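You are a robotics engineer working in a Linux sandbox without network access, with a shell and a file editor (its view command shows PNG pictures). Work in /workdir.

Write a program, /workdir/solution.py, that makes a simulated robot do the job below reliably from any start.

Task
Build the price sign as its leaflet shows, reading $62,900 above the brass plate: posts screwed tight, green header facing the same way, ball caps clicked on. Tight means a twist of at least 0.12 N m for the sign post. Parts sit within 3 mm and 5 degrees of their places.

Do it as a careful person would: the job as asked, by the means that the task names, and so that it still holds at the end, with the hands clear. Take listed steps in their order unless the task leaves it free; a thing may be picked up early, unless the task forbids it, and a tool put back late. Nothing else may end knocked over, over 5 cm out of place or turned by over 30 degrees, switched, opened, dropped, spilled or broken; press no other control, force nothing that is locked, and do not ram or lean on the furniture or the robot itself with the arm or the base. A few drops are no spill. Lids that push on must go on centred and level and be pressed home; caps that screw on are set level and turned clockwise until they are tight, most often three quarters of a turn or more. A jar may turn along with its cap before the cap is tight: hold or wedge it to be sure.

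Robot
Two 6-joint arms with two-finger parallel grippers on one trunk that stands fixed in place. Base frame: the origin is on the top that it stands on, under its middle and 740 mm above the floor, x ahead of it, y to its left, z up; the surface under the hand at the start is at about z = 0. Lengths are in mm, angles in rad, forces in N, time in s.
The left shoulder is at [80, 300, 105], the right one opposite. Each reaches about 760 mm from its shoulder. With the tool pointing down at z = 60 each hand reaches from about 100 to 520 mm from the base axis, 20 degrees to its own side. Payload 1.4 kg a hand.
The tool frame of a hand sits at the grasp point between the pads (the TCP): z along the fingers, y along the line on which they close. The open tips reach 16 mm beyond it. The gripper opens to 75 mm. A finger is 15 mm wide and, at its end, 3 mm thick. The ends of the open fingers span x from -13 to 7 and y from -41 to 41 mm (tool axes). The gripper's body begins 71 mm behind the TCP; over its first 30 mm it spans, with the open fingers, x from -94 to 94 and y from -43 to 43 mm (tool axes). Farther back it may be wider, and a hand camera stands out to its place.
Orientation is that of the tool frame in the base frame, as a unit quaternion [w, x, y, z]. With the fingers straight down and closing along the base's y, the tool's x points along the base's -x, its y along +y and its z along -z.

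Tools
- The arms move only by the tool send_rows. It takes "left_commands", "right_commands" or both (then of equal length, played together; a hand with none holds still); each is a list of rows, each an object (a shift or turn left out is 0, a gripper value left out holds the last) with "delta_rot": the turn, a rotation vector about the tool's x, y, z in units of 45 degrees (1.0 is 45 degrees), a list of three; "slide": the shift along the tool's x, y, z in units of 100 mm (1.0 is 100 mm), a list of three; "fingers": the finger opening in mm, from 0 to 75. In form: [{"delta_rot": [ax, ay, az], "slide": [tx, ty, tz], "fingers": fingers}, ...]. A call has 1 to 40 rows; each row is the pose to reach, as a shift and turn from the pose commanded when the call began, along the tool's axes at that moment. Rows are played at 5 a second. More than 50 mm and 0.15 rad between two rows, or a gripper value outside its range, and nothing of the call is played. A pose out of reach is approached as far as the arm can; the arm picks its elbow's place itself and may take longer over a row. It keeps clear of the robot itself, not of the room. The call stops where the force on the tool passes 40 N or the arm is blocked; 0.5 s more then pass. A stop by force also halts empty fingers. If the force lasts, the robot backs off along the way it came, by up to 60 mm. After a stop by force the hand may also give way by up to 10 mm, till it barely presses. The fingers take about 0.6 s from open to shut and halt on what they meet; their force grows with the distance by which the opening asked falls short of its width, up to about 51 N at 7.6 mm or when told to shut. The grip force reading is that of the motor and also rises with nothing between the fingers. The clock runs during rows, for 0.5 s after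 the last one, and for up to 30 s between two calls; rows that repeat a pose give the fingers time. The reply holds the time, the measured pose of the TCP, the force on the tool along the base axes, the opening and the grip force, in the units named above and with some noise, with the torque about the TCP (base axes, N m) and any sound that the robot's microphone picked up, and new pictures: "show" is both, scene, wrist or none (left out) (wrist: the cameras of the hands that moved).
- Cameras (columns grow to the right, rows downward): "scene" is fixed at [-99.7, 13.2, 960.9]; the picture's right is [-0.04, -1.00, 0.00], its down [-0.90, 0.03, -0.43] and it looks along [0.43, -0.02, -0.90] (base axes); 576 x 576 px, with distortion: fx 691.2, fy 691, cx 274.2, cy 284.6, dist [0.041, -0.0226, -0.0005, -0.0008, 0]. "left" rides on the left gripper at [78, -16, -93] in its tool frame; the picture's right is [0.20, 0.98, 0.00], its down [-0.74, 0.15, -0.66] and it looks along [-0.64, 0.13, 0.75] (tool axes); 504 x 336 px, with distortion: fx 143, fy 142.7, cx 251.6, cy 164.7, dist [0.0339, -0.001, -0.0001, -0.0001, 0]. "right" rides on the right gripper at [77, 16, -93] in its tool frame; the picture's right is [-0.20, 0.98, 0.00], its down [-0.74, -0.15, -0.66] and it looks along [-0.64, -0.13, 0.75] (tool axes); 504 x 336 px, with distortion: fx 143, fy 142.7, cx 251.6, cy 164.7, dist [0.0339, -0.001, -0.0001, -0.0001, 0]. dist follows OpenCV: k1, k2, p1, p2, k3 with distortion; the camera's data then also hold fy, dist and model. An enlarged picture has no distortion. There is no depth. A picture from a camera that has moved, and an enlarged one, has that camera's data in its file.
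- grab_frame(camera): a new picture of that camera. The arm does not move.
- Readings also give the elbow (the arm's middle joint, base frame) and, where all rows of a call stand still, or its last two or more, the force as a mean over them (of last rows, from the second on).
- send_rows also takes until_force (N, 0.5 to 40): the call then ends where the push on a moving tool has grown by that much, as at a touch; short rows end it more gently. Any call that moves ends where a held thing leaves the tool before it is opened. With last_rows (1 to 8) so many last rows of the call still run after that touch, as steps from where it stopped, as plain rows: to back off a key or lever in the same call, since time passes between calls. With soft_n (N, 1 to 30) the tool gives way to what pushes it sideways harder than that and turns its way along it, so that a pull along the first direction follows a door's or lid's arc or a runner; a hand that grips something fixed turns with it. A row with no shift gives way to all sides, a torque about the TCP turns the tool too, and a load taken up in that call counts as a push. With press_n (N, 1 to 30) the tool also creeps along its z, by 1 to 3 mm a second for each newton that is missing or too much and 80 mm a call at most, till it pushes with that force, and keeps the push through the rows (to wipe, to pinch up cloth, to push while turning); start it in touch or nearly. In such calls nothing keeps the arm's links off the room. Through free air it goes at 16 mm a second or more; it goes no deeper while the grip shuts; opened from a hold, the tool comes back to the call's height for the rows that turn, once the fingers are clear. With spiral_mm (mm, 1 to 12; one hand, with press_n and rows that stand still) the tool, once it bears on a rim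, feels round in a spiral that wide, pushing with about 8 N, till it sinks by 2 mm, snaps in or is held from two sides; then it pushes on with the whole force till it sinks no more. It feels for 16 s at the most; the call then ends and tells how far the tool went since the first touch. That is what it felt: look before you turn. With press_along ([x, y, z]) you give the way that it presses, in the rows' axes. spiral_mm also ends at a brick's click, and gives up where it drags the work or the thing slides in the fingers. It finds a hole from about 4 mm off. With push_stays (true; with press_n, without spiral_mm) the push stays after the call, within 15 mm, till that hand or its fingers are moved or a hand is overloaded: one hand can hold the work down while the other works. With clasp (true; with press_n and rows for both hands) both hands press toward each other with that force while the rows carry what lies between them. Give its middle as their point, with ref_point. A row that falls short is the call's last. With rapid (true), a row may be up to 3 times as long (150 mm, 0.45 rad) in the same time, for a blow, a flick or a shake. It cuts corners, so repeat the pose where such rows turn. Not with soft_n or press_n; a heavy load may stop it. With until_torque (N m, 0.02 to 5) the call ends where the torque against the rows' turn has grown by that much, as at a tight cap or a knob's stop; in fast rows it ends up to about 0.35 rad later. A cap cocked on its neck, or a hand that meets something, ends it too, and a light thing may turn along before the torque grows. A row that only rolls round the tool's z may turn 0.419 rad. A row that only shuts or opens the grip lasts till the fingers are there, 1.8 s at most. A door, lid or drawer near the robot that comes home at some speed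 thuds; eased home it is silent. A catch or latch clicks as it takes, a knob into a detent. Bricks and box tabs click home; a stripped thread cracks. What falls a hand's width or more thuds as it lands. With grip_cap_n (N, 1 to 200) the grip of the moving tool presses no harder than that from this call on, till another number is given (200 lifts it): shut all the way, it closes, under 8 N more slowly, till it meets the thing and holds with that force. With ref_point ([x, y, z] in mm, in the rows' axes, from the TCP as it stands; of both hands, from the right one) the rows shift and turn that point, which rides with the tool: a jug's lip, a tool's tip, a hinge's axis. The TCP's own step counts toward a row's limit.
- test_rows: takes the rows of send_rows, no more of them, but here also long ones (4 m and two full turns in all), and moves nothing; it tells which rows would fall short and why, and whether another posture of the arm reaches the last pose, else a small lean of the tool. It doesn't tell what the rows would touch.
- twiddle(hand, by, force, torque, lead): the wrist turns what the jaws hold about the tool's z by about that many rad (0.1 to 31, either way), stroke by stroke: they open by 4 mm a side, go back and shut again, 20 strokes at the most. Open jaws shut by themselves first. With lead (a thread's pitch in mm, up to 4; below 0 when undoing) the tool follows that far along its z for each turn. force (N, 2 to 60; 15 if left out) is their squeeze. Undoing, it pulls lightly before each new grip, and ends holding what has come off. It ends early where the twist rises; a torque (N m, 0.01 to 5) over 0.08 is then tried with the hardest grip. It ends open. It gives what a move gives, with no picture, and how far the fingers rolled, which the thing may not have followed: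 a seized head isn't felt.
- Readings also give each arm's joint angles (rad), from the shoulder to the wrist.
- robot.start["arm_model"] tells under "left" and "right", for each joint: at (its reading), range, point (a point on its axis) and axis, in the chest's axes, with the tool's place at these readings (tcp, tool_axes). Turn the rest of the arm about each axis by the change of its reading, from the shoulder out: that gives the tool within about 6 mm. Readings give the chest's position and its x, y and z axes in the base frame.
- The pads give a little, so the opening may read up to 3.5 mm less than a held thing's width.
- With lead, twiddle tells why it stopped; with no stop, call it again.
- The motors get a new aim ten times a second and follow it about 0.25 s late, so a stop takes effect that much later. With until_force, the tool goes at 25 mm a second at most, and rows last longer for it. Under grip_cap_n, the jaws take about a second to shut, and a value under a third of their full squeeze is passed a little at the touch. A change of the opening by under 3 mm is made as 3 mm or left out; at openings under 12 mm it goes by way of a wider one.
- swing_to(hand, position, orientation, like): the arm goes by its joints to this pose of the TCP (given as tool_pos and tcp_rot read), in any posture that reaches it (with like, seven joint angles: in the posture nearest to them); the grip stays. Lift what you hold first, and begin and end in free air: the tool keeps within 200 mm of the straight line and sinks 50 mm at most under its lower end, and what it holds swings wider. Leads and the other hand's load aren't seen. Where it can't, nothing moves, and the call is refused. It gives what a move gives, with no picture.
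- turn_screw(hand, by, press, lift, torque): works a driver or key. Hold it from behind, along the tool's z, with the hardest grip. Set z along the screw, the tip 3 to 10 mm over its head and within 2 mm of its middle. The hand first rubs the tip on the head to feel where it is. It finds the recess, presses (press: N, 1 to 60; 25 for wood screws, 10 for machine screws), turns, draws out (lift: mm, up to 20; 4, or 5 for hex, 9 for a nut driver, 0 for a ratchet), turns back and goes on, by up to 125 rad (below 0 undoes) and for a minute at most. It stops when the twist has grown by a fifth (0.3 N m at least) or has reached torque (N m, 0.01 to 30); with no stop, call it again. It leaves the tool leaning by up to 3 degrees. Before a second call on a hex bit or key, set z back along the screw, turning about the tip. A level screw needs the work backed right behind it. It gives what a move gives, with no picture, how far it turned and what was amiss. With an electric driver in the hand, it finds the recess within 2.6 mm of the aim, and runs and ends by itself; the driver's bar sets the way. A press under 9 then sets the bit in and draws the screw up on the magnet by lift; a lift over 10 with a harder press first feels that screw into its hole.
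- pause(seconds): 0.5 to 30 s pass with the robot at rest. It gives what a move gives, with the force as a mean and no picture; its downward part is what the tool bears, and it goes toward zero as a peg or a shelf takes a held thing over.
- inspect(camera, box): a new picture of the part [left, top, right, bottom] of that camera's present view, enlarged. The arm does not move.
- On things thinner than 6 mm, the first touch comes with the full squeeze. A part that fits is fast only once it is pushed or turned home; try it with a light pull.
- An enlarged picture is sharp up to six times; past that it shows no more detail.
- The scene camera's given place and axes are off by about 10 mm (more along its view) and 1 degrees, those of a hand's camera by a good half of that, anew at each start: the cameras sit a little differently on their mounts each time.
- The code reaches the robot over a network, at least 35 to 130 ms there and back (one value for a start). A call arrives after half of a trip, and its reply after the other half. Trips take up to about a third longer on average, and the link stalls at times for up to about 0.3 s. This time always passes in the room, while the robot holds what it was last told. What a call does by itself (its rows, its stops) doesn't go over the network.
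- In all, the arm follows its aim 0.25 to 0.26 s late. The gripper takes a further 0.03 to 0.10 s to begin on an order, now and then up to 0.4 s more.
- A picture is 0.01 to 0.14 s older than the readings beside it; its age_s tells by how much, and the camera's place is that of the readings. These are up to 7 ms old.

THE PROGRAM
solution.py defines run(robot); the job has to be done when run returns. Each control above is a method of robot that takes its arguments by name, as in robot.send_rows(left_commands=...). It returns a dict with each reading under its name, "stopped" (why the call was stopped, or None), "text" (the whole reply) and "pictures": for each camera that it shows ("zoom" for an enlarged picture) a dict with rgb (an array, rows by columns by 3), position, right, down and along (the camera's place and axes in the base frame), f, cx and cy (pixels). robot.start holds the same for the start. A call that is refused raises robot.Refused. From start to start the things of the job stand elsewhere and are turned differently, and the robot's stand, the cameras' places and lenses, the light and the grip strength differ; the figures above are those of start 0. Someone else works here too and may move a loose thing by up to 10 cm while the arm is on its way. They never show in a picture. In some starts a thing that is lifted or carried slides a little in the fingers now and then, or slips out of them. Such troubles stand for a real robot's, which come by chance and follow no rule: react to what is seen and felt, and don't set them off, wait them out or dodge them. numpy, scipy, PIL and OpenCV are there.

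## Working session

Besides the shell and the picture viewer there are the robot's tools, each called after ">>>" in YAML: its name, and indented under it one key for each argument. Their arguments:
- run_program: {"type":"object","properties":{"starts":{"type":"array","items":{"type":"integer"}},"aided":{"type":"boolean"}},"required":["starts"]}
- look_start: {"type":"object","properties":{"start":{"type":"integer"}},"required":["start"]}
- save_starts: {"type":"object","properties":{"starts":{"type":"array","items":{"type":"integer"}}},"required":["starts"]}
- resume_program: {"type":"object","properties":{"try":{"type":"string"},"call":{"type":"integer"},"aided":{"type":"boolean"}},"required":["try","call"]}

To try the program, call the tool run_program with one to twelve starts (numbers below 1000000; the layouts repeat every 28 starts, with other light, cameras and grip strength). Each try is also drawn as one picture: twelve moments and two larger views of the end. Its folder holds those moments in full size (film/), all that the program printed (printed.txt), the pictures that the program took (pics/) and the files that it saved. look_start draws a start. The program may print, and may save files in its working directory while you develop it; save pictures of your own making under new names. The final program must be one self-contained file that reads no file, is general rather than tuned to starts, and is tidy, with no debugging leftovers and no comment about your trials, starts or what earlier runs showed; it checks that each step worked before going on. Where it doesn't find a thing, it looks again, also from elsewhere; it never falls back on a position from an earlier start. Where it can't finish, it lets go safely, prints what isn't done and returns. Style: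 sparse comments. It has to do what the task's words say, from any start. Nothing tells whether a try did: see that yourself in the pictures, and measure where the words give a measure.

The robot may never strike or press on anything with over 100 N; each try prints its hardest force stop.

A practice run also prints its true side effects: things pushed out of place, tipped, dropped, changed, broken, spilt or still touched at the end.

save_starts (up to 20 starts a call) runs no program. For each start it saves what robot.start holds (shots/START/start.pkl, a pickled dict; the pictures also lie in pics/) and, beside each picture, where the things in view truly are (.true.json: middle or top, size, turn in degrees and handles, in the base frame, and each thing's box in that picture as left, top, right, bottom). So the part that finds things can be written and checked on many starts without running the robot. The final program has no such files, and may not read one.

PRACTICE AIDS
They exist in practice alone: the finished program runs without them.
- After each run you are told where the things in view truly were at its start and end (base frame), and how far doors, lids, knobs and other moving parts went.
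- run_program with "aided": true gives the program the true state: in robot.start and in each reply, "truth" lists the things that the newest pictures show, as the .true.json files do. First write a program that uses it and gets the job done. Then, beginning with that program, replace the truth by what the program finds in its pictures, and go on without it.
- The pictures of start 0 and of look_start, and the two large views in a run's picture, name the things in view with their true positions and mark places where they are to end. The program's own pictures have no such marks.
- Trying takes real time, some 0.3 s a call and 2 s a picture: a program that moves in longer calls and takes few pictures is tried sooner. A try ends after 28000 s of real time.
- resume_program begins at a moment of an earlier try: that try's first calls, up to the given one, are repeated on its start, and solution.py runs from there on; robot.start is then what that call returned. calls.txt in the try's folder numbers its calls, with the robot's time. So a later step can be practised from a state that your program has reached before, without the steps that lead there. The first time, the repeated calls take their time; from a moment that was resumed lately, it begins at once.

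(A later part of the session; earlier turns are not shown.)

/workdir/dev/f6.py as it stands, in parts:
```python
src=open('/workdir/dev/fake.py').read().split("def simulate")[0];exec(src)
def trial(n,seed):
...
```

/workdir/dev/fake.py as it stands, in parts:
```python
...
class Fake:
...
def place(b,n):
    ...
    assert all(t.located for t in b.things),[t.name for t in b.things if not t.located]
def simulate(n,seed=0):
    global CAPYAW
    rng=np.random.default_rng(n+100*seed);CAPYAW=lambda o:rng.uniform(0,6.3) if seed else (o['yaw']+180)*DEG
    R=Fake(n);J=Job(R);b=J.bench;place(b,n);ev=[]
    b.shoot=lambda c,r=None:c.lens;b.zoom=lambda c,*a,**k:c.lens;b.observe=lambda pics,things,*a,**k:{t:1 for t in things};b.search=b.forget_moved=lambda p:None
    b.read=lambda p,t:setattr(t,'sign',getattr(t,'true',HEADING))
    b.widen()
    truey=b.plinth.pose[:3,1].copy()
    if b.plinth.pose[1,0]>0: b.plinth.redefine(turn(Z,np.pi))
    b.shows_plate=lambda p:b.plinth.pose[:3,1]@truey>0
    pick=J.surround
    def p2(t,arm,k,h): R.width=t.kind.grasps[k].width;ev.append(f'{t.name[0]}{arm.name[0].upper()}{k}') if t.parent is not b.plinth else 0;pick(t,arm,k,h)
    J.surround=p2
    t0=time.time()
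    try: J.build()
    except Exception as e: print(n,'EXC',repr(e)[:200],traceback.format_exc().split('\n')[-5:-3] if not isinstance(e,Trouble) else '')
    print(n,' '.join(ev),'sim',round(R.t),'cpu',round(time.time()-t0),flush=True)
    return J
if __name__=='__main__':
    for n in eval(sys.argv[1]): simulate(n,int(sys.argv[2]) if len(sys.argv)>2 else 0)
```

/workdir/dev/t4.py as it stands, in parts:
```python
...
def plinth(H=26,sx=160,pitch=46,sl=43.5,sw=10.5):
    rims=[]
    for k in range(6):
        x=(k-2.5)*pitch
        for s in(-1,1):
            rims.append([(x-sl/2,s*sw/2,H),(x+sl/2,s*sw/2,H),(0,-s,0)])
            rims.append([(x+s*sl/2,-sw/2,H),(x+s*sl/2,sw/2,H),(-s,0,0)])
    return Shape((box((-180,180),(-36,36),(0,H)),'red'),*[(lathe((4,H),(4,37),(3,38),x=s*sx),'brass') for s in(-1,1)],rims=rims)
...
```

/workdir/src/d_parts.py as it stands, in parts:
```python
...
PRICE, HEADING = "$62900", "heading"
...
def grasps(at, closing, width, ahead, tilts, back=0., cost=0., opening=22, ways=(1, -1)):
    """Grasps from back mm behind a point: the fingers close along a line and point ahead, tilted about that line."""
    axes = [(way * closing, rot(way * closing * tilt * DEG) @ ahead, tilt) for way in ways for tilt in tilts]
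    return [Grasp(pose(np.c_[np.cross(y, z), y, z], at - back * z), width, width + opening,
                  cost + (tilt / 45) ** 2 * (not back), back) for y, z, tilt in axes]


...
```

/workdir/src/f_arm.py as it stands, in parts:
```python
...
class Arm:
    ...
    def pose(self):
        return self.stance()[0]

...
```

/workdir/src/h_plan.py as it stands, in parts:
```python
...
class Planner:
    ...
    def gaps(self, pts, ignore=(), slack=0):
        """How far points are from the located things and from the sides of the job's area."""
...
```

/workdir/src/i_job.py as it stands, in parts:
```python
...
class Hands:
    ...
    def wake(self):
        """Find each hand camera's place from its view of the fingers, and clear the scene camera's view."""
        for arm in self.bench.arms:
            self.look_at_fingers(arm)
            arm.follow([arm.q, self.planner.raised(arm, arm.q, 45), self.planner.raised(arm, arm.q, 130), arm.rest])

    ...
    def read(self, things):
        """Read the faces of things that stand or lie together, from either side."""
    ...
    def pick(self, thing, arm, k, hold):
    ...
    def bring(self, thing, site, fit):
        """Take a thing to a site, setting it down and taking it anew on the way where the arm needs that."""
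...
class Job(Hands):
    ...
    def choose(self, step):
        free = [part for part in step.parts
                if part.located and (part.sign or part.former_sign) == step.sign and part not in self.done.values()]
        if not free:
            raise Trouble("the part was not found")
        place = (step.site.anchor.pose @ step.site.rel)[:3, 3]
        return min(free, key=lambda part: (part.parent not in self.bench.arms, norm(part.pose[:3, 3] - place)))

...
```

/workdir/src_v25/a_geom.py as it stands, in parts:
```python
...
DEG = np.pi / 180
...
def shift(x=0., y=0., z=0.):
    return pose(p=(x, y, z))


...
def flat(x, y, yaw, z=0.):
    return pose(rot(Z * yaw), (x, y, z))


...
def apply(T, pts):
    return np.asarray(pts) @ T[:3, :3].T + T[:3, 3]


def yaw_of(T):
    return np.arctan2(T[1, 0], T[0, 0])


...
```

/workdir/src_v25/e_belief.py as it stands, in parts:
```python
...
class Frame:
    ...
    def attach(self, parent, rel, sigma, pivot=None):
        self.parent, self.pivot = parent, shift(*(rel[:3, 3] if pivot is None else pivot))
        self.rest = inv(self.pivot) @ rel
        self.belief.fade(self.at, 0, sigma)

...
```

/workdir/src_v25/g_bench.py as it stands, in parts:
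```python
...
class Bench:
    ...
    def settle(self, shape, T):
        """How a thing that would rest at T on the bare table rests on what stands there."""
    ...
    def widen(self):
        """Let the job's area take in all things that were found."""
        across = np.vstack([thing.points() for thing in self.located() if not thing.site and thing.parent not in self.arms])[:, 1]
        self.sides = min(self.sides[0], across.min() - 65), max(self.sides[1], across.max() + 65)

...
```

```bash
cd /workdir && cat src/e_belief.py src/f_arm.py
```

```text
# ---------------------------------------------------------------- what is believed about poses

SEEN, BIAS = 0.4, 0.8


class Belief:
    """A Kalman filter over the errors of all frames: cameras, arms and things. It is also the world's frame."""

    pose, located = np.eye(4), True

    def __init__(self):
        self.x, self.P = np.zeros(0), np.zeros((0, 0))

    def rates(self):
        return np.zeros((6, len(self.x)))

    def enrol(self, count):
        self.x, self.P = np.pad(self.x, (0, count)), np.pad(self.P, (0, count))
        return np.arange(len(self.x) - count, len(self.x))

    def fade(self, at, keep, sigma):
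        """Keep that share of some errors and add new doubt to them."""
        self.x[at] *= keep
        self.P[at] *= np.reshape(keep, (-1, 1))
        self.P[:, at] *= keep
        self.P[at, at] += np.square(sigma)

    def observe(self, pictures, things, blockers, doubt=None, nudge=0):
        """Learn from the outlines of things; tells for each thing in view what share of its outline was found.

        The search begins a nudge away from the errors believed so far.
        """
        prior, failed, things = self.x, {}, list(things)
        while things:
            self.x = prior
            P, shares = self.align(pictures, things, blockers, doubt, nudge)
            log("  saw", {t.name: round(float(s), 2) for t, s in shares.items()})  #dbg
            worst = min(shares, key=shares.get, default=None)
            if worst is None or shares[worst] > SEEN:
                self.P = P
                return failed | shares
            failed[worst] = shares[worst]
            things = [thing for thing in shares if thing is not worst]
        self.x = prior
        return failed

    def state(self):
        return self.x.copy(), self.P.copy()

    def restore(self, state):
        self.x, self.P = (part.copy() for part in state)

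    def align(self, pictures, things, blockers, doubt, nudge):
        prior, P, shares = self.x, self.P, {}
        self.x = prior + nudge
        for width in (1, 0.65, 0.4, 0.22, 0.1, 0.03):
            placed = [(blocker, blocker.pose) for blocker in blockers]
            terms = [Sighting(pic, thing, placed, width, doubt, P * (width < 1)) for pic in pictures for thing in things]
            things = [thing for thing in things if sum(t.sought for t in terms if t.thing is thing) >= 12]
            terms = [term for term in terms if term.thing in things]
            if not terms:
                self.x = prior
                return self.P, {}
            for tight in (1, 0.6, 0.4):
                H, weight, pull, blur = zip(*(term.linearise(tight) for term in terms))
                H, weight, blur = np.vstack(H), block_diag(*weight), np.diag(np.concatenate(blur) ** 2)
                gain = self.P @ H.T @ inv(np.eye(len(H)) + weight @ (H @ self.P @ H.T + blur))
                self.x = prior + gain @ (weight @ H @ (self.x - prior) - np.concatenate(pull))
            P = self.P - gain @ weight @ H @ self.P
        for thing in things:
            mine = [term for term in terms if term.thing is thing]
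            shares[thing] = sum(term.fitting() for term in mine) / sum(term.sought for term in mine)
        return (P + P.T) / 2, shares


class Sighting:
    """The edges that one picture shows of one thing."""

    def __init__(self, pic, thing, blockers, width, doubt, P):
        self.pic, self.thing = pic, thing
        T, H = self.relative()
        doubt = H @ (thing.belief.P * width ** 2 + P) @ H.T if doubt is None else np.diag(np.square(doubt * width))
        eye, place = pic.pose[:3, 3], thing.pose

        def hidden(pts):
            pts = apply(place, pts)
            return np.any([b.hides(B, eye, pts) for b, B in blockers if b is not thing] + [np.zeros(len(pts))], 0)

        found, self.sought = find_edges(pic, T, thing.shape, doubt, hidden)
        self.p, tangent, self.px, self.normal = found[:4]
        self.reach, self.scatter = found[4][:, 0], found[5][:, 0]
        lines = np.c_[tangent, np.cross(self.p, tangent)].round(1)
        self.lines = (np.unique(lines, axis=0)[:, None] == lines).all(-1)

    def relative(self):
        """The thing's pose in the camera's frame, and how its twist there depends on the errors."""
        T = self.thing.pose
        return inv(self.pic.pose) @ T, adjoint(inv(T)) @ (self.thing.rates() - self.pic.camera.rates())

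    def misfit(self, T):
        return ((self.pic.project(apply(T, self.p)) - self.px) * self.normal).sum(1)

    def linearise(self, tight):
        T, H = self.relative()
        r, J = self.misfit(T), pixel_rates(self.pic, T, self.p, self.normal)
        spread = np.maximum(self.scatter, 0.3 * tight * self.reach)
        w = 1 / (1 + (r / (1.5 * spread)) ** 2) ** 2 / (2.5 * spread) ** 2
        both, on_line = np.c_[J, r], self.lines * w
        shared = on_line @ both / np.sqrt(on_line.sum(1) + 1 / (BIAS * (self.lines * self.scatter).max(1, initial=0)) ** 2)[:, None]
        sums = both.T @ (w[:, None] * both) - shared.T @ shared
        blur = 0.08 + 0.15 * norm(T[:3, 3]) / self.pic.f[0]
        return H, sums[:6, :6], sums[:6, 6], blur * np.repeat([1, 1 / self.thing.shape.radius], 3)

    def fitting(self):
        return (np.abs(self.misfit(self.relative()[0])) < 3 * self.scatter).sum()


def doubts(x, y, z, about_x, about_y, about_z):
    return np.array([x, y, z, about_x * DEG, about_y * DEG, about_z * DEG])


def on_table(slide, spin):
    return doubts(slide, slide, 0, 0, 0, spin)


IN_SLOT = doubts(0.4, 0.4, 0.3, 1.5, 0.3, 0.7)
SCREWED = doubts(0.1, 0.1, 0.7, 0.1, 0.1, 0)
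GRIPPED = doubts(0.7, 0.3, 0.7, 0.5, 1.5, 0.5)
SLIDING = doubts(4, 0.3, 4, 1, 8, 1)
ROLLING = doubts(2.5, 1, 2.5, 12, 12, 12)


class Frame:
    """A pose that rides on a parent frame; its error is a twist along the parent's axes about a pivot."""

    def __init__(self, belief):
        self.belief, self.at, self.parent = belief, belief.enrol(6), None
        self.pivot, self.rest = np.eye(4), turn(Z, -np.pi / 2)

    def attach(self, parent, rel, sigma, pivot=None):
        self.parent, self.pivot = parent, shift(*(rel[:3, 3] if pivot is None else pivot))
        self.rest = inv(self.pivot) @ rel
        self.belief.fade(self.at, 0, sigma)

    def loosen(self, sigma):
        self.belief.fade(self.at, 1, sigma)

    @property
    def located(self):
        return self.parent is not None and self.parent.located

    @property
    def rel(self):
        return self.pivot @ twist(self.belief.x[self.at]) @ self.rest

    @property
    def pose(self):
        return self.parent.pose @ self.rel

    def rates(self):
        """How the world twist of this frame depends on the errors."""
        J = self.parent.rates()
        J[:, self.at] = adjoint(self.parent.pose @ self.pivot @ shift(*self.belief.x[self.at[:3]]))
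        return J


class Thing(Frame):
    def __init__(self, belief, kind):
        super().__init__(belief)
        self.kind, self.shape, self.name = kind, kind.shape, kind.name
        self.sign = self.former_sign = self.former_place = self.grasp = self.site = None
        self.seen = True

    def lose(self):
        self.former_sign, self.former_place, self.seen = self.sign or self.former_sign, self.pose[:3, 3], True
        self.parent = self.sign = self.site = None

    def points(self):
        return apply(self.pose, self.shape.pts)

    def redefine(self, turned):
        """Relabel the sides of a symmetric thing."""
        self.rest = self.rest @ turned

    def hides(self, T, eye, pts):
        back = inv(T)
        return self.shape.hides(apply(back, eye), apply(back, pts))


class Camera(Frame):
    """The scene camera, or the camera of an arm."""

    def __init__(self, belief, name, shot, arm=None):
        super().__init__(belief)
        self.name, self.arm, self.table = name, arm, table_colour(shot["rgb"])
        self.mount = inv(arm.read) @ camera_pose(shot) if arm else camera_pose(shot)
        self.attach(arm or belief, self.mount, doubts(6, 6, 6, 0.6, 0.6, 0.6) if arm else doubts(10, 10, 16, 1, 1, 1))
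        self.lens = Picture(shot, self)


# ---------------------------------------------------------------- an arm

class Arm:
    """One arm: its readings, how it truly stands beside them, and its moves. Poses and angles are true ones."""

    PLAY, located = 0.0015, True
    STIFFNESS, WRIST_TORQUE = np.repeat([500., 20.], 3), 1.6

    def __init__(self, robot, belief, side):
        self.robot, self.belief, self.name = robot, belief, side
        self.chain = Chain(robot.start, side)
        self.offset, self.sag, self.play = (belief.enrol(6) for _ in range(3))
        self.base = Frame(belief)
        self.base.attach(belief, np.eye(4), 0, self.chain.points[0] * (1, 1, 0))
        self.doubt(1)
        self.fingers = {s: Thing(belief, kind) for s, kind in FINGERS.items()}
        self.read_q = self.held = self.cache = self.aim = None
        self.barred, self.snapped = [], False
        self.take(robot.start)
        self.camera = Camera(belief, side, robot.start["pictures"][side], self)
        outward = flat(*self.chain.points[0, :2], np.sign(self.chain.points[0, 1]) * 70 * DEG)
        self.rest = self.chain.inverse(outward @ shift(350, 0, 260) @ DOWN @ turn(Y, -40 * DEG))

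    def doubt(self, share):
        """Add that share of the first doubt about how the arm stands."""
        self.base.loosen(share * doubts(5, 5, 4, 0.8, 0.8, 0.3))
        for at, sigma in ((self.offset, np.repeat([0.008, 0.028], 3)), (self.sag, 0.006), (self.play, self.PLAY)):
            self.belief.fade(at, 1, share * sigma)

    def take(self, reply):
        def reading(key):
            return np.array(reply[f"{self.name}_{key}"], float)

        self.gap, self.force, self.moment = float(reading("finger_gap")), reading("wrist_force"), reading("moment")
        self.angles = reading("joint angles")[Chain.JOINTS]
        self.stand(pose(Rotation.from_quat(np.roll(reading("tcp_rot"), -1)).as_matrix(), reading("tool_pos")))
        self.aim = self.read
        heard = str(reply.get("heard", ""))
        self.snapped = "snap" in heard or self.snapped and "pop" not in heard
        for s, finger in self.fingers.items():
            finger.attach(self, shift(y=s * self.gap / 2), 0)
        return reply

    def stand(self, read):
        q = self.chain.inverse(read)
        q = q if np.abs(q - self.angles).max() < 0.08 else self.angles
        if self.read_q is not None:
            keep = np.exp(-np.abs(q - self.read_q) / 0.5 - norm(q - self.read_q) / 2)
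            self.belief.fade(self.play, keep, self.PLAY * np.sqrt(1 - keep ** 2))
        self.read, self.read_q, self.load = read, q, self.loads(q)

    def loads(self, q):
        """The weight's lever on each joint, roughly 1 at full reach."""
        T, points, axes = self.chain.forward(q)
        masses = [(T[..., :3, :3] @ [-40, 0, -110] + T[..., :3, 3], 6),
                  ((points[..., 2, :] + points[..., 3, :]) / 2, 3), ((points[..., 1, :] + points[..., 2, :]) / 2, 2)]
        return sum((np.cross(at[..., None, :] - points, -Z) * axes).sum(-1) * (np.arange(6) < joints)
                   for at, joints in masses) / 400

    def bend(self, load):
        x = self.belief.x
        return x[self.offset] + x[self.sag] * load + x[self.play]

    @property
    def q(self):
        return self.read_q + self.bend(self.load)

    def forward(self, q):
        return self.chain.forward(q, self.base.pose)

    def inverse(self, T):
        return self.chain.inverse(inv(self.base.pose) @ T)

    def stance(self):
        key = np.r_[self.q, self.belief.x[self.base.at]]
        if self.cache is None or (self.cache[0] != key).any():
            self.cache = key, self.forward(self.q), {}
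        return self.cache[1]

    @property
    def pose(self):
        return self.stance()[0]

    def rates(self):
        _, points, axes = self.stance()
        screws = np.c_[np.cross(points, axes), axes].T
        J = self.base.rates()
        J[:, self.offset], J[:, self.sag], J[:, self.play] = screws, screws * self.load, screws
        return J

    def readings_for(self, q):
        return q - self.bend(self.loads(q - self.bend(self.load)))

    def margin(self, q):
        return self.chain.margin(self.readings_for(q))

    def tool_balls(self, gap):
        """Centres and radii of balls that enclose the gripper, for each opening; the fingers come first."""
        fingers = np.r_[FINGER_BALLS * [1, -1, 1, 1], FINGER_BALLS]
        balls = np.vstack([fingers, PALM_BALLS, [*self.camera.rel[:3, 3], 23]])
        opening = np.pad(np.sign(fingers[:, 1:2]) * Y / 2, ((0, len(balls) - len(fingers)), (0, 0)))
        return balls[:, :3] + np.asarray(gap)[..., None, None] * opening, balls[:, 3]

    def balls(self, q, gap):
        """Centres and radii of balls that enclose the gripper and the links."""
        (T, points, _), (tool, radii) = self.forward(q), self.tool_balls(gap)
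        links = [points[..., j, :] * (1 - t) + points[..., j + 1, :] * t
                 for j, steps in ((1, 4), (2, 5), (3, 2), (4, 1)) for t in np.arange(steps) / steps][1:]
        centres = tool @ np.swapaxes(T[..., :3, :3], -1, -2) + T[..., None, :3, 3]
        return np.concatenate([centres, np.stack(links, -2)], -2), np.r_[radii, np.full(len(links), 48)]

    def own_room(self, q, centres, radii):
        """How far balls are from the arm's own upper link, column and foot plate."""
        points = self.forward(q)[1]
        foot, gaps = points[:, :1] * (1, 1, 0), []
        for a, b, radius in ((points[:, 1:2], points[:, 2:3], 38), (foot, points[:, 1:2], 52),
                             (foot + 20 * X - 85 * Y, foot + 20 * X + 85 * Y, 28)):
            t = np.clip(((centres - a) * (b - a)).sum(-1) / ((b - a) ** 2).sum(-1), 0, 1)
            gaps.append(norm(centres - a - t[..., None] * (b - a), axis=-1) - radii - radius)
        return np.min(gaps, (0, 2))

    def hides(self, _, eye, pts):
        self.stance()
        if self.gap not in self.cache[2]:
            self.cache[2][self.gap] = self.balls(self.q, self.gap)
        centres, radii = self.cache[2][self.gap]
        keep = (radii > 8) & (norm(centres - eye, axis=1) > radii + 20)
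        return passes_near(eye, pts, centres[keep], radii[keep] + 0.008 * norm(centres[keep] - eye, axis=1))

    def commands(self, rows, **extra):
        return {f"{self.name}_commands": [{"delta_rot": (rotvec(D) * 4 / np.pi).tolist(),
                                           "slide": (D[:3, 3] / 100).tolist(), **extra} for D in rows]}

    def send(self, rows, fingers=None, bearing=False, **options):
        """Play rows, given as poses relative to the aim: where the tool tends to come to rest under its command.

        With bearing, something below may keep the tool from getting down to its aim.
        """
        extra = {} if fingers is None else {"fingers": float(np.clip(fingers, 0, 75))}
        aim = self.aim @ rows[-1]
        reply = self.take(self.robot.send_rows(**self.commands(rows, **extra), **options))
        short = shift(z=(aim - self.read)[2, 3])
        if "row's line" in (reply["stopped"] or ""):
            self.aim = inv(short) @ aim
        elif not (reply["stopped"] or fell_short(reply)):
            share = min(1, 0.3 + norm(untwist(rows[-1]) * np.repeat([1, 200], 3)) / 80)
            self.aim = blend(aim, short @ self.read if bearing else self.read, share)
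        log(f"  {self.name} {len(rows)} rows", options, "at", self.pose[:3, 3].round(1), "F", self.force, "M", self.moment, "gap", self.gap, reply["stopped"], reply["clock"])  #dbg
        return reply

    def rollable(self, angles):
        """The last of these turns about the tool's z that the robot can make."""
        if len(angles):
            text = self.robot.test_rows(**self.commands([turn(Z, angle) for angle in angles]))["text"]
            short = re.search(r"fall short: row (\d+)", text)
            angles = angles[:int(short[1]) - 1] if short else angles
        return angles[-1] if len(angles) else 0.

    def reaches(self, q):
        rows = self.rows_to(np.linspace(self.q, q, 21)[1:])
        return "no clear posture" not in self.robot.test_rows(**self.commands(rows))["text"]

    def rows_to(self, qs):
        model = self.chain.forward(self.read_q)[0]
        return inv(self.aim) @ self.read @ inv(model) @ self.chain.forward(self.readings_for(qs))[0]

    def follow(self, path, **options):
        """Go through a list of joint angles; returns the last reply."""
        fine = np.vstack([np.linspace(a, b, int(np.abs(b - a).max() / 0.01) + 2) for a, b in zip(path, path[1:])])
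        T = self.chain.forward(fine)[0]
        steps = np.maximum(norm(np.diff(T[:, :3, 3], axis=0), axis=1) / 32, norm(np.diff(T[:, :3, :3], axis=0), axis=(1, 2)) / 0.15)
        way = np.r_[0, np.cumsum(steps)]
        count = int(way[-1]) + 1
        marks = np.r_[np.linspace(0, way[-1], count + 1)[1:-1], way[-1] - min(0.3, way[-1] / count / 2), way[-1]]
        qs = np.stack([np.interp(marks, way, angles) for angles in fine.T], 1)
        parts = np.array_split(qs, (len(qs) - 1) // 24 + 1)
        for part in parts:
            rows = self.rows_to(part)
            rows = np.concatenate([between(np.eye(4), rows[0], 40), rows[1:]])
            reply = self.send(rows, **{k: v for k, v in options.items() if k != "show" or part is parts[-1]})
            if reply["stopped"]:
                break
        return reply

    def row_to(self, T):
        row = self.rows_to(self.inverse(T))
        return inv(self.pose) @ T if np.isnan(row).any() else row

    def move(self, T, step=25., hold=0, **options):
        """Go straight to a pose nearby."""
        goal = self.row_to(T)
        return self.send(between(np.eye(4), goal, step) + [goal] * hold, **options)

    def press(self, point, force):
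        """Push straight down at a point for as long as it sinks, then ease off.

        The soft joints are led past their angles by as much as that force bends them.
        """
        (start, points, axes), sunk = self.stance(), 0
        levers = (np.cross(point - points, -Z) * axes).sum(1) / 1000
        lead = levers * min(force, self.WRIST_TORQUE / np.abs(levers[3:]).max()) / self.STIFFNESS
        for _ in range(8):
            goal = self.rows_to(self.inverse(shift(z=-sunk - 2) @ start) + lead)
            aim = self.aim @ goal
            if not self.send(between(np.eye(4), goal, 4) + [goal])["stopped"]:
                self.aim = aim
            before, sunk = sunk, (start - self.pose)[2, 3]
            log("  press", force, (self.pose - start)[:3, 3].round(1))  #dbg
            if self.snapped or sunk - before < 0.6 or norm((start - self.pose)[:2, 3]) > 5:
                break
        self.move(shift(z=-sunk) @ start, bearing=True)

    def grip(self, gap, **options):
        return self.send([np.eye(4)] * 3, fingers=gap, **options)

    def roll(self, angle, step, **options):
        return self.send([turn(Z, a) for a in np.linspace(0, angle, int(abs(angle) / step) + 2)[1:]], **options)

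    def lost_hold(self):
        return self.held is not None and self.gap < self.held.kind.grasps[self.held.grasp].width - 5


def fell_short(reply):
    return "out of reach" in reply["text"]


def between(A, B, step):
    """Poses from just after A to B, at most step mm apart."""
    count = int(max(norm(B[:3, 3] - A[:3, 3]) / step, norm(rotvec(inv(A) @ B)) / 0.12)) + 1
    return [blend(A, B, t) for t in np.arange(1, count + 1) / count]
```

```bash
cd /workdir && export OMP_NUM_THREADS=1 OPENBLAS_NUM_THREADS=1; (timeout 550 python3 dev/fake.py "range(0,28,2)" > /tmp/fa.out 2>&1 &) ; timeout 550 python3 dev/fake.py "range(1,28,2)" > /tmp/fb.out 2>&1; sleep 5; cut -c1-220 /tmp/fa.out /tmp/fb.out
```

```text
0 tL1 tR5 tR6 tL1 tR6 tL3 pL0 pR0 hR10 cL8 cR4 sim 593 cpu 23
2 cR10 tL1 tR6 tR6 tL0 tR5 tL1 pL0 pR0 hL3 cL5 cL9 cR8 sim 657 cpu 21
4 cL12 tL1 tR6 tR6 tL1 tR6 tL3 pL0 pR0 hR10 cL8 cR5 sim 609 cpu 26
6 tL1 tR5 tR6 tL3 tR6 tL1 tR6 pL0 pR0 hL5 cR13 cL10 cL9 cR4 sim 731 cpu 54
8 tR6 tR0 tR5 tR8 tR0 tR5 tR0 tL5 pR0 pL0 hL1 hR1 cR6 cL5 sim 716 cpu 26
10 tL1 tR6 tR6 tL0 tR6 tL1 pL0 pR0 hL2 hL3 cL8 cR10 sim 617 cpu 31
12 cR14 tR6 tR0 tR6 tR0 tL5 tL5 tR6 tR1 pR0 pL0 hL9 hL10 cR10 cL4 sim 723 cpu 21
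Setback with 10 steps done: there is no clear way for the arm
14 tL1 tR5 tR6 tL1 tR5 tL3 pL0 pR0 hL3 cL6 cR9 cL4 cL2 sim 678 cpu 42
16 tR6 tR6 tR6 tL0 tL1 tR5 pL0 pR0 hR8 cL10 cL6 cR13 cR4 sim 619 cpu 24
18 tR6 tR5 tR5 tL1 tL1 tR5 pL0 pR0 hR0 hR10 cL8 cR14 cL4 sim 626 cpu 24
20 tR6 tR5 tR5 tL1 tR5 tL1 pL1 pL0 pR0 hR10 cL10 cR6 cR4 sim 594 cpu 23
22 tR6 tR6 tR6 tL0 tR5 tL3 pL0 pR0 hR3 hL1 cL6 cL4 cR14 cR6 sim 640 cpu 36
1 cR12 tL1 tR0 tR0 tR6 tR0 tR8 tR0 tL5 tR5 tR1 pR0 pL0 hL3 hL8 cR8 cL10 cL6 sim 850 cpu 25
3 tR6 tR6 tR6 tL1 tR5 tL1 pL0 pR0 hR10 cL11 cL4 cR8 sim 602 cpu 18
5 tL1 tR6 tR6 tL1 tR6 tL1 pL0 pR0 hL3 cR9 cR4 sim 625 cpu 29
7 tL1 tR6 tR6 tL1 tR5 tL1 pL0 pR0 hR10 cL5 cR8 sim 593 cpu 24
9 tL0 tR0 tR0 tR6 tR0 tL5 tL5 tL1 tL5 pR0 pL0 hR0 hR3 cR15 cR8 cL10 sim 745 cpu 26
11 tL0 tR0 tR0 tL1 tL5 tL5 tL5 tL1 tL5 pR0 pL0 hR2 hL10 cR8 cL9 cR4 sim 769 cpu 23
13 tL0 tR6 tR6 tL0 tR5 tL1 pL0 pR0 hL9 hL3 cL5 cR9 sim 625 cpu 23
15 tL0 tR5 tR6 tL1 tR5 tL3 pL0 pR0 hL8 hL3 cL8 cR5 cL6 sim 692 cpu 35
17 tL0 tR8 tL1 tL0 tR6 tL0 pL0 pR0 hL8 hL11 cL10 cR5 sim 614 cpu 27
19 tL1 tR0 tR0 tR6 tR1 tL7 tL5 tR6 tL0 pR0 pL0 hL3 hR3 cR5 cL14 cL8 sim 759 cpu 21
21 tR6 tR6 tR5 tL1 tR5 tL1 pL0 pR0 hR1 hR10 cL8 cR10 cL6 sim 648 cpu 29
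23 tL0 tL6 tR2 tR0 tR6 tR0 tL5 tL5 tL1 tL5 pR0 pL0 hR3 cR8 cL10 sim 706 cpu 24
25 tL1 tR0 tR0 tR6 tR0 tR8 tR1 tL7 tR5 tR1 pR0 pL0 hR3 cR13 cR8 cL10 cR4 sim 796 cpu 22
27 tL1 tR6 tR6 tL0 tR6 tL1 pL0 pR0 hR10 cL7 cR12 cR8 sim 611 cpu 28
```

```bash
cd /workdir && tail -2 /tmp/fa.out | cut -c1-200; cat > dev/f7.py <<'EOF'
src=open('/workdir/dev/fake.py').read().split("def simulate")[0];exec(src)
def setup(n,seed,what):
    global CAPYAW
    rng=np.random.default_rng(n+100*seed);CAPYAW=lambda o:(o['yaw']+180)*DEG
    R=Fake(n);J=Job(R);b=J.bench;place(b,n)
    b.shoot=lambda c,r=None:c.lens;b.zoom=lambda c,*a,**k:c.lens;b.observe=lambda pics,things,*a,**k:{t:1 for t in things};b.search=b.forget_moved=lambda p:None
    b.read=lambda p,t:setattr(t,'sign',getattr(t,'true',HEADING));b.widen()
    for t in b.tiles: t.sign=t.true
    b.header.sign=HEADING
    J.wake();k={'t':rng.integers(6),'p':6+rng.integers(2),'h':8,'c':9+rng.integers(2)}[what];order=[b.tiles[i] for i in(3,7,4,1,0,5)]
    for j,st in enumerate(J.steps[:k+1]):
        t=order[j] if j<6 else J.choose(st)
        if j<k: t.attach(b.plinth,st.site.rel,0);t.site=st.site;J.done[st.name]=t
    p=t.pose[:3,3];e=(b.plinth.pose@st.site.rel)[:3,3];t.parent=None
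    while True:
        r={'t':rng.choice([1,3,2,4,0],p=[.3,.3,.17,.17,.06]),'p':1,'h':1,'c':0}[what];xy=(p+rng.uniform(0,1)*(e-p))[:2]+rng.normal(0,45,2)
        s=t.kind.rests[r][0];yaw=rng.uniform(0,6.3) if what!='h' else yaw_of(b.plinth.pose)+rng.normal(0,.4)+np.pi*rng.integers(2)
        T=flat(*xy,yaw)@shift(*-apply(s,t.shape.centre)[:2])@s
        if what=='t': T=b.settle(t.shape,T)
        if J.planner.gaps(apply(T,t.shape.skin),[t]).min()>-1.5: break
    t.attach(b.belief,T,0);b.widen()
    return R,J,b,t,st
def trial(n,seed,what):
    R,J,b,t,st=setup(n,seed,what);ev=[];pick=J.surround;T=t.pose;gap=J.planner.gaps(apply(T,t.shape.skin),[t]).min().round()
    def p2(t,arm,k,h): R.width=t.kind.grasps[k].width;ev.append(f'{arm.name[0].upper()}{k}');pick(t,arm,k,h)
    J.surround=p2;t0=time.time();res='OK'
    for attempt in range(2):
        try: J.bring(t,st.site,st.fit);break
        except Exception as e: res='FAIL '+repr(e)[8:40]+(str(traceback.format_exc().split('\n')[-5:-3]) if not isinstance(e,Trouble) else '');
        if 'no way' in res: break
        ev.append('!'+res[5:]);res='OK?'
    print(what,n,seed,apply(T,t.shape.centre).round(),T[2,:3].round(1),'gap',gap,' '.join(ev),res,'cpu',round(time.time()-t0),flush=True)
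if __name__=='__main__':
    for what in sys.argv[3]:
      for seed in eval(sys.argv[2]):
        for n in eval(sys.argv[1]): trial(n,seed,what)
EOF
export OMP_NUM_THREADS=1 OPENBLAS_NUM_THREADS=1; (timeout 560 python3 dev/f7.py "range(0,28,2)" "[1]" t > /tmp/fa.out 2>&1 &) ; timeout 560 python3 dev/f7.py "range(1,28,2)" "[1]" t > /tmp/fb.out 2>&1; sleep 5; cut -c1-160 /tmp/fa.out /tmp/fb.out
```

```text
24 EXC AssertionError(('limit', array([-0.19, -0.93,  2.29,  1.56,  1.39,  1.6 ]))) ['  File "/workdir/dev/fake.py", line 16, in send_rows', '    q=s.ch[a].inverse(s.T[a]@D);assert s.ch[a].margin(q)>-
24 cR14 tR5 tR0 tR0 tR2 tR6 tR0 tR6 tR0 tR0 pR0 sim 400 cpu 12
t 0 1 [328. 205.  13.] [ 0.3  1.  -0.1] gap 1.0 L27 L1 OK cpu 4
t 2 1 [338. 126.  53.] [-0.5 -0.4 -0.8] gap 2.0 L559 L10 L0 OK cpu 13
t 4 1 [367. 166.  20.] [0. 1. 0.] gap -0.0 L45 L46 L1 OK cpu 9
t 6 1 [318. -11.  13.] [-0.1  1.   0.2] gap -0.0 L29 R46 R7 OK cpu 11
t 8 1 [357. -15.  46.] [-0.1  0.6 -0.8] gap 0.0 L47 R46 R1 OK cpu 11
t 10 1 [260.  69.  47.] [-1.  0.  0.] gap -0.0 L247 R10 L0 OK cpu 8
t 12 1 [364. -72.  21.] [1. 0. 0.] gap -0.0 L11 L6 OK cpu 3
t 14 1 [303.  56.  32.] [-0.7 -0.6 -0.5] gap 6.0 L19 L39 L0 OK cpu 5
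t 16 1 [173. 128.  59.] [0. 0. 1.] gap -0.0 R251 R6 OK cpu 9

t 1 1 [267. -84.  21.] [1. 0. 0.] gap -1.0 R375 R0 OK cpu 3
t 3 1 [258. -71.  22.] [-0.1  0.9 -0.5] gap 2.0 L42 L46 L0 OK cpu 4
t 5 1 [312.  -5.  30.] [0. 1. 0.] gap -0.0 R43 L1 OK cpu 6
t 7 1 [190. 112.  30.] [ 0. -1.  0.] gap -0.0 L39 R6 OK cpu 2
t 9 1 [334. 138.  37.] [-1.  0.  0.] gap -0.0 L147 R0 OK cpu 7
t 11 1 [295. 157.   4.] [ 0. -1.  0.] gap 0.0 L37 L39 L5 OK cpu 2
t 13 1 [307. 113.  60.] [-0.9  0.4  0. ] gap 2.0 L53 R46 L1 OK cpu 12
t 15 1 [221. -98.  55.] [ 0.  -0.6 -0.8] gap 1.0 R35 L34 L1 OK cpu 8
t 17 1 [320.  96.  21.] [-1.  0.  0.] gap 8.0 L14 R13 L5 OK cpu 4
t 19 1 [364.  12.  37.] [1. 0. 0.] gap -0.0 L16 R11 R1 OK cpu 3
t 21 1 [ 279. -244.   13.] [-0.1 -1.   0.2] gap 7.0 R38 R34 R5 OK cpu 7
t 23 1 [359.  65.  20.] [0. 1. 0.] gap -0.0 R27 R1 OK cpu 10
t 25 1 [297. -68.  16.] [-0.  -0.9 -0.4] gap 0.0 R35 R39 R0 OK cpu 3
t 27 1 [189.  75.   4.] [0. 1. 0.] gap 10.0 R43 L1 OK cpu 2
```

```bash
cd /workdir && sleep 20; tr -d '\000' < /tmp/fa.out | tail -7 | cut -c1-160; export OMP_NUM_THREADS=1 OPENBLAS_NUM_THREADS=1; pkill -f dev/f; (timeout 540 python3 dev/f7.py "range(0,28)" "[1]" p > /tmp/fc.out 2>&1 &) ; timeout 540 python3 dev/f7.py "range(0,28)" "[1]" h > /tmp/fd.out 2>&1; sleep 5; cut -c1-130 /tmp/fc.out /tmp/fd.out
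```

```text
Bash has exited with returncode 1.
```

```bash

```

```text
(no output)
```

```bash
cd /workdir && ps aux | grep "python3" | grep -v grep | cut -c1-150 | head; tr -d '\000' < /tmp/fa.out | tail -7 | cut -c1-160; export OMP_NUM_THREADS=1 OPENBLAS_NUM_THREADS=1; (timeout 540 python3 dev/f7.py "range(0,28)" "[1]" p > /tmp/fc.out 2>&1 &) ; timeout 540 python3 dev/f7.py "range(0,28)" "[1]" h > /tmp/fd.out 2>&1; sleep 5; cut -c1-130 /tmp/fc.out /tmp/fd.out
```

```text
t 16 1 [173. 128.  59.] [0. 0. 1.] gap -0.0 R251 R6 OK cpu 9
t 18 1 [ 281. -170.   20.] [0. 1. 0.] gap -0.0 R46 R6 OK cpu 14
t 20 1 [ 293. -136.   12.] [-0.4  0.9 -0. ] gap 1.0 R560 L43 L0 OK cpu 4
t 22 1 [212. -73.   4.] [ 0. -1.  0.] gap 21.0 L37 R39 R5 OK cpu 3
t 24 1 [256.   5.  33.] [0. 0. 1.] gap 36.0 R1 OK cpu 0
t 26 1 [221. -71.  30.] [0. 1. 0.] gap -0.0 R43 R6 OK cpu 6
26 tR5 tR5 tR5 tL1 tR5 tL3 pL0 pR0 hR10 cL5 cR6 sim 574 cpu 30
p 0 1 [ 355. -230.   11.] [-1.  0.  0.] gap 7.0 R51 R0 OK cpu 2
p 1 1 [263. 117.  11.] [-1.  0.  0.] gap 8.0 L6 L2 L0 OK cpu 5
p 2 1 [208. 260.  11.] [-1.  0.  0.] gap 33.0 L39 L3 L0 OK cpu 2
p 3 1 [208.  86.  11.] [-1.  0.  0.] gap 7.0 L29 L3 L0 OK cpu 5
p 4 1 [ 360. -245.   11.] [-1.  0.  0.] gap 3.0 R6 R2 R0 OK cpu 4
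p 5 1 [ 324. -238.   11.] [-1.  0.  0.] gap 25.0 L2 R0 OK cpu 10
p 6 1 [ 323. -287.   11.] [-1.  0.  0.] gap 36.0 R6 R2 R0 OK cpu 3
p 7 1 [ 427. -257.   11.] [-1.  0.  0.] gap 6.0 R5 R3 R0 OK cpu 7
p 8 1 [275. 219.  11.] [-1.  0.  0.] gap 37.0 L2 L0 OK cpu 2
p 9 1 [300. 256.  11.] [-1.  0.  0.] gap 5.0 L13 R2 L0 OK cpu 3
p 10 1 [ 217. -217.   11.] [-1.  0.  0.] gap 57.0 R5 R3 R0 OK cpu 5
p 11 1 [ 214. -158.   11.] [-1.  0.  0.] gap 21.0 R2 R0 OK cpu 2
p 12 1 [ 484. -205.   11.] [-1.  0.  0.] gap 22.0 R5 R3 R0 OK cpu 2
p 13 1 [276. 350.  11.] [-1.  0.  0.] gap 41.0 L2 L0 OK cpu 4
p 14 1 [ 283. -226.   11.] [-1.  0.  0.] gap 34.0 R6 R2 R0 OK cpu 6
p 15 1 [ 203. -288.   11.] [-1.  0.  0.] gap 2.0 R4 R3 R0 OK cpu 12
p 16 1 [269. 266.  11.] [-1.  0.  0.] gap 39.0 L6 L2 L0 OK cpu 2
p 17 1 [ 259. -155.   11.] [-1.  0.  0.] gap 47.0 R2 R0 OK cpu 5
p 18 1 [ 360. -279.   11.] [-1.  0.  0.] gap 13.0 R4 L3 R0 OK cpu 7
p 19 1 [158. 258.  11.] [-1.  0.  0.] gap 32.0 R17 L2 L0 OK cpu 9
p 20 1 [ 212. -290.   11.] [-1.  0.  0.] gap 9.0 R28 R3 R0 OK cpu 3
p 21 1 [ 241. -190.   11.] [-1.  0.  0.] gap 37.0 R5 R3 R0 OK cpu 5
p 22 1 [ 335. -181.   11.] [-1.  0.  0.] gap 6.0 R3 R0 OK cpu 5
p 23 1 [422. 285.  11.] [-1.  0.  0.] gap 36.0 L5 R2 L0 OK cpu 11
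p 24 1 [288. 121.  11.] [-1.  0.  0.] gap 20.0 L3 L0 OK cpu 2
p 25 1 [263. 230.  11.] [-1.  0.  0.] gap 24.0 R2 L0 OK cpu 2
p 26 1 [256. 149.  11.] [-1.  0.  0.] gap 18.0 L6 L3 L0 OK cpu 5
p 27 1 [188. 256.  11.] [-1.  0.  0.] gap 46.0 L37 L0 OK cpu 5
h 0 1 [307. -77.  11.] [ 0.   1.  -0.2] gap 18.0 L21 L2 L3 OK cpu 4
h 1 1 [471.  72.  11.] [ 0.   1.  -0.2] gap -1.0  FAIL 'no way was found to bring the h cpu 3
h 2 1 [422.  72.  11.] [ 0.   1.  -0.2] gap 4.0 R45 L9 L3 OK cpu 12
h 3 1 [260. -75.  11.] [ 0.   1.  -0.2] gap -0.0 R22 L7 L3 OK cpu 11
h 4 1 [457. -33.  11.] [ 0.   1.  -0.2] gap 1.0 R20 L7 L3 OK cpu 13
h 5 1 [462.  23.  11.] [ 0.   1.  -0.2] gap 26.0 L36 R0 R10 OK cpu 7
h 6 1 [476. 267.  11.] [ 0.   1.  -0.2] gap 10.0 L24 R0 R10 OK cpu 4
h 7 1 [446. -23.  11.] [ 0.   1.  -0.2] gap 9.0 L24 L3 OK cpu 3
h 8 1 [133. -41.  11.] [ 0.   1.  -0.2] gap 1.0 L45 L10 OK cpu 12
h 9 1 [403.  -5.  11.] [ 0.   1.  -0.2] gap 8.0 R20 R3 OK cpu 8
h 10 1 [437.  34.  11.] [ 0.   1.  -0.2] gap -0.0 R21 L8 L3 OK cpu 12
h 11 1 [461. -53.  11.] [ 0.   1.  -0.2] gap 24.0 R21 L10 OK cpu 3
h 12 1 [484.  58.  11.] [ 0.   1.  -0.2] gap 18.0 L36 R2 L10 OK cpu 10
h 13 1 [422. 130.  11.] [ 0.   1.  -0.2] gap 16.0 L25 R0 R10 OK cpu 4
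h 14 1 [459. 100.  11.] [ 0.   1.  -0.2] gap 34.0 L23 L3 OK cpu 2
h 15 1 [421.   6.  11.] [ 0.   1.  -0.2] gap 17.0 L23 L3 OK cpu 3
h 16 1 [424. -90.  11.] [ 0.   1.  -0.2] gap 16.0 R23 L4 R10 OK cpu 3
h 17 1 [425.  28.  11.] [ 0.   1.  -0.2] gap -0.0  FAIL 'no way was found to bring the h cpu 3
h 18 1 [379. -13.  11.] [ 0.   1.  -0.2] gap -1.0 R21 R12 OK cpu 2
h 19 1 [439. -18.  11.] [ 0.   1.  -0.2] gap -1.0  FAIL 'no way was found to bring the h cpu 3
h 20 1 [ 445. -208.   11.] [ 0.   1.  -0.2] gap 33.0 R22 R12 OK cpu 2
h 21 1 [245.   9.  11.] [ 0.   1.  -0.2] gap -0.0 L20 L1 OK cpu 2
h 22 1 [218.  90.  11.] [ 0.   1.  -0.2] gap -1.0  FAIL 'no way was found to bring the h cpu 1
h 23 1 [ 445. -102.   11.] [ 0.   1.  -0.2] gap 2.0  FAIL 'no way was found to bring the h cpu 3
h 24 1 [473. -72.  11.] [ 0.   1.  -0.2] gap 1.0  FAIL 'no way was found to bring the h cpu 1
h 25 1 [238. -10.  11.] [ 0.   1.  -0.2] gap 1.0 L21 L10 OK cpu 2
h 26 1 [ 460. -218.   11.] [ 0.   1.  -0.2] gap 24.0 R24 L3 OK cpu 2
h 27 1 [540.  -9.  11.] [ 0.   1.  -0.2] gap -1.0  FAIL 'no way was found to bring the h cpu 1
```

```bash
cd /workdir && cat src/b_vision.py | sed -n 1,290p | grep -v "^$" | awk '/^def patches|^def best_|^def window|^def end_taper|^def read_glyph|^class Picture/{p=1} /^def find_edges|^def pixel_rates/{p=0} p' | head -230; grep -n "^def \|^class \|    def " src/a_geom.py src/b_vision.py
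```

```text
class Picture:
    """A shot with its lens; its pose follows what is believed about the camera that took it."""
    def __init__(self, shot, camera):
        self.rgb = cv2.GaussianBlur(shot["rgb"].astype(np.float32), (0, 0), 0.7)
        self.camera = camera
        if camera.arm:
            camera.arm.stand(camera_pose(shot) @ inv(camera.mount))
        self.f = np.array([shot["f"], shot.get("fy", shot["f"])])
        self.c = np.array([shot["cx"], shot["cy"]]) - 0.5
        self.k = np.array(shot.get("dist", np.zeros(5)), float)
        self.size = np.array(self.rgb.shape[1::-1])
    @property
    def pose(self):
        return self.camera.pose
    def distort(self, xy):
        k, x, y = self.k, xy[..., 0], xy[..., 1]
        r = np.minimum(x * x + y * y, 6.)
        s = 1 + r * (k[0] + r * (k[1] + r * k[4]))
        return np.stack([x * s + 2 * k[2] * x * y + k[3] * (r + 2 * x * x),
                         y * s + 2 * k[3] * x * y + k[2] * (r + 2 * y * y)], -1)
    def project(self, pts):
        """Pixels of points given in the camera's frame."""
        return self.distort(pts[..., :2] / np.maximum(pts[..., 2:], 1.)) * self.f + self.c
    def pixels(self, pts):
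        return self.project(apply(inv(self.pose), pts))
    def on_plane(self, px, z):
        """Where the sight lines of pixels meet the level z."""
        seen = (np.asarray(px, float) - self.c) / self.f
        xy = seen.copy()
        for _ in range(8):
            xy += 0.9 * (seen - self.distort(xy))
        C = self.pose
        ray = np.concatenate([xy, np.ones_like(xy[..., :1])], -1) @ C[:3, :3].T
        return C[:3, 3] + ray * (z - C[2, 3]) / np.minimum(ray[..., 2:], -1e-3)
    def inside(self, px, margin=2):
        return ((px >= margin) & (px < self.size - 1 - margin)).all(-1)
    def colours(self, px):
        px = px.astype(np.float32)
        return cv2.remap(self.rgb, px[..., 0], px[..., 1], cv2.INTER_LINEAR, borderMode=cv2.BORDER_REPLICATE)
    def likeness(self, material, rgb=None):
        return likeness(material, self.rgb if rgb is None else rgb, self.camera.table)
    def face(self, T, x, y, z, least=0.12):
        """The colours, over ranges of x and z, on a part of the plane y of a thing at T; None unless it faces the camera."""
        across, up = np.meshgrid(np.arange(*x), np.arange(*z))
        pts = apply(T, np.stack([across, np.full(up.shape, y), up], -1))
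        px = self.pixels(pts)
        facing = unit(self.pose[:3, 3] - pts.mean((0, 1))) @ -T[:3, 1]
        return self.colours(px) if facing > least and self.inside(px).all() else None
    def silhouette(self, shape, T, border=0):
        """A mask of the shape at T and the pixel of the mask's corner; None if it is far out of view."""
        local = inv(self.pose) @ T
        hulls = [self.project(apply(local, solid.pts)) for solid, _ in shape.solids]
        low, high = np.floor(np.vstack(hulls).min(0)) - border, np.ceil(np.vstack(hulls).max(0)) + border
        if (high - low > 3 * self.size).any() or apply(local, shape.pts)[:, 2].min() < 10:
            return None
        mask = np.zeros((high - low + 1).astype(int)[::-1], np.uint8)
        for px in hulls:
            cv2.fillConvexPoly(mask, cv2.convexHull(((px - low) * 16).round().astype(np.int32)), 1, shift=4)
        return mask, low.astype(int)
    def mask(self, shape, T):
        outline = self.silhouette(shape, T)
        if outline is None:
            return np.zeros(self.size[::-1], bool)
        return window(outline[0], -outline[1], self.size) > 0
def read_glyph(face):
    """The sign that fits a tile's face (x from -21, z from 14) best, and how well it fits."""
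    def strokes(image):
        return cv2.GaussianBlur(image, (0, 0), 1.2) - cv2.GaussianBlur(image, (0, 0), 6)
    level = face.mean(-1)
    ink = strokes(1 - level / cv2.morphologyEx(level, cv2.MORPH_CLOSE, np.ones((9, 9))))
    fits = {}
    for sign, lines in GLYPHS.items():
        drawn = np.zeros((46, 36), np.float32)
        cv2.polylines(drawn, [np.int32(line).reshape(-1, 2) - np.int32([-18, 17]) for line in lines], False, 1, 2)
        fits[sign] = cv2.matchTemplate(ink, strokes(drawn), cv2.TM_CCOEFF_NORMED).max()
    log("   glyph", sorted(((round(float(v), 2), k) for k, v in fits.items()), reverse=True)[:3])  #dbg
    return max(fits.items(), key=lambda item: item[1])
def end_taper(face):
    """By how many mm a light tile, shown at four pixels to the mm, is narrower at its first end than at its last."""
    if face is None:
        return 0
    level = face.mean(-1)
    widths = ramp(level / np.median(level[40:-40, 40:-40]), 0.8, 0.9).sum(1) / 4
    rows = np.flatnonzero(widths > 32)
    return widths[rows[-8:-2]].mean() - widths[rows[2:8]].mean() if len(rows) > 200 else 0
def window(image, corner, size):
    """A part of an image, filled with zeros where it reaches beyond it."""
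    move = np.array([[1., 0, -corner[0]], [0, 1, -corner[1]]])
    return cv2.warpAffine(image, move, (int(size[0]), int(size[1])), flags=cv2.INTER_NEAREST)
def best_overlap(pic, votes, shape, T, play):
    """Slide a shape over the table, by play mm at most, to where it covers the most votes.
    Returns their sum, the share of the silhouette that this makes, and the new pose.
    """
    outline = pic.silhouette(shape, T)
    if outline is None:
        return 0, 0, T
    mask, corner = outline
    centre = apply(T, shape.centre)
    reach = int(np.clip(play * pic.f[0] / norm(centre - pic.pose[:3, 3]), 2, 200))
    area = window(votes, corner - reach, np.array(mask.shape[::-1]) + 2 * reach)
    _, gain, _, spot = cv2.minMaxLoc(cv2.matchTemplate(area, mask.astype(np.float32), cv2.TM_CCORR))
    moved = pic.on_plane(pic.pixels(centre) + spot - reach, centre[2])
    return gain, gain / mask.sum(), shift(*(moved - centre)) @ T
def patches(pic, votes, least):
    """The middles of the connected patches of positive votes that show at least so many mm² of table."""
    mask = cv2.morphologyEx((votes > 0).astype(np.uint8), cv2.MORPH_CLOSE, np.ones((3, 3)))
    _, _, stats, middles = cv2.connectedComponentsWithStats(mask)
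    stats, middles = stats[1:], middles[1:]
    scale = norm(pic.on_plane(middles, 20) - pic.pose[:3, 3], axis=1) / pic.f[0]
    area = stats[:, cv2.CC_STAT_AREA] * scale ** 2
    return [middles[k] for k in np.argsort(-area) if area[k] > least and stats[k, cv2.CC_STAT_AREA] > 8]
def best_pose(pic, votes, shape, rest, middle, settle=None):
    """The pose of a shape in one way of resting that best explains the votes round a pixel, as best_overlap gives it.
    With settle, which turns a pose on the bare table into one on what stands there, the shape may also lean.
    """
    def attempt(T, play):
        gain, fill, slid = best_overlap(pic, votes, shape, T, play)
        for _ in range(2 if settle else 0):
            gain, fill, slid = best_overlap(pic, votes, shape, settle(shape, below(slid, T)), 8)
        return gain, fill, slid, below(slid, T)
    def below(slid, T):
        return shift(*(apply(slid, shape.centre) - apply(T, shape.centre))[:2]) @ T
    stance, yaws = rest
    centre = apply(stance, shape.centre)
    spot = pic.on_plane(middle, centre[2])
    T = max((attempt(flat(*spot[:2], yaw) @ shift(*-centre[:2]) @ stance, 0.7 * shape.radius + 10) for yaw in yaws),
            key=lambda trial: trial[0])[3]
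    about = shift(*apply(T, shape.centre))
    return max((attempt(about @ turn(Z, angle) @ inv(about) @ T, 10)[:3]
                for angle in np.linspace(-1, 1, 7) * min(0.15, 10 / shape.radius)), key=lambda trial: trial[0])
src/a_geom.py:21:def unit(v):
src/a_geom.py:25:def rot(v):
src/a_geom.py:29:def rotvec(R):
src/a_geom.py:33:def upright(R):
src/a_geom.py:38:def skew(v):
src/a_geom.py:42:def pose(R=np.eye(3), p=(0, 0, 0)):
src/a_geom.py:48:def shift(x=0., y=0., z=0.):
src/a_geom.py:52:def turn(axis, angle):
src/a_geom.py:56:def flat(x, y, yaw, z=0.):
src/a_geom.py:60:def twist(v):
src/a_geom.py:64:def untwist(T):
src/a_geom.py:68:def adjoint(T):
src/a_geom.py:73:def apply(T, pts):
src/a_geom.py:77:def yaw_of(T):
src/a_geom.py:81:def angle_between(a, b):
src/a_geom.py:85:def blend(A, B, t):
src/a_geom.py:89:class Solid:
src/a_geom.py:92:    def __init__(self, pts):
src/a_geom.py:106:    def outline(self, eye, step):
src/a_geom.py:112:    def hides(self, eye, pts, reach=0.995):
src/a_geom.py:121:    def distance(self, pts):
src/a_geom.py:125:    def heights(self, T, pts):
src/a_geom.py:134:def sample_edges(a, b, outward, step):
src/a_geom.py:141:def box(x, y, z):
src/a_geom.py:145:def lathe(*profile, sides=24, x=0.):
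src/a_geom.py:150:def passes_near(eye, pts, centres, radii):
src/a_geom.py:158:class Shape:
src/a_geom.py:161:    def __init__(self, *solids, rims=()):
src/a_geom.py:169:    def on_edges(self, step, cell):
src/a_geom.py:175:    def hides(self, eye, pts, reach=0.995):
src/a_geom.py:181:    def distance(self, pts):
src/a_geom.py:184:    def contours(self, eye, step):
src/b_vision.py:5:def chroma(rgb):
src/b_vision.py:10:def ramp(x, low, high):
src/b_vision.py:14:def table_colour(rgb):
src/b_vision.py:28:def likeness(material, rgb, table):
src/b_vision.py:50:def camera_pose(shot):
src/b_vision.py:54:class Picture:
src/b_vision.py:57:    def __init__(self, shot, camera):
src/b_vision.py:68:    def pose(self):
src/b_vision.py:71:    def distort(self, xy):
src/b_vision.py:78:    def project(self, pts):
src/b_vision.py:82:    def pixels(self, pts):
src/b_vision.py:85:    def on_plane(self, px, z):
src/b_vision.py:95:    def inside(self, px, margin=2):
src/b_vision.py:98:    def colours(self, px):
src/b_vision.py:102:    def likeness(self, material, rgb=None):
src/b_vision.py:105:    def face(self, T, x, y, z, least=0.12):
src/b_vision.py:113:    def silhouette(self, shape, T, border=0):
src/b_vision.py:125:    def mask(self, shape, T):
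src/b_vision.py:132:def read_glyph(face):
src/b_vision.py:134:    def strokes(image):
src/b_vision.py:148:def end_taper(face):
src/b_vision.py:158:def window(image, corner, size):
src/b_vision.py:164:def best_overlap(pic, votes, shape, T, play):
src/b_vision.py:181:def patches(pic, votes, least):
src/b_vision.py:191:def best_pose(pic, votes, shape, rest, middle, settle=None):
src/b_vision.py:196:    def attempt(T, play):
src/b_vision.py:202:    def below(slid, T):
src/b_vision.py:215:def pixel_rates(pic, T, p, normal):
src/b_vision.py:223:def find_edges(pic, T, shape, doubt, hidden):
src/b_vision.py:258:def strongest_edges(pic, material, px, along, normal, reach, width):
```

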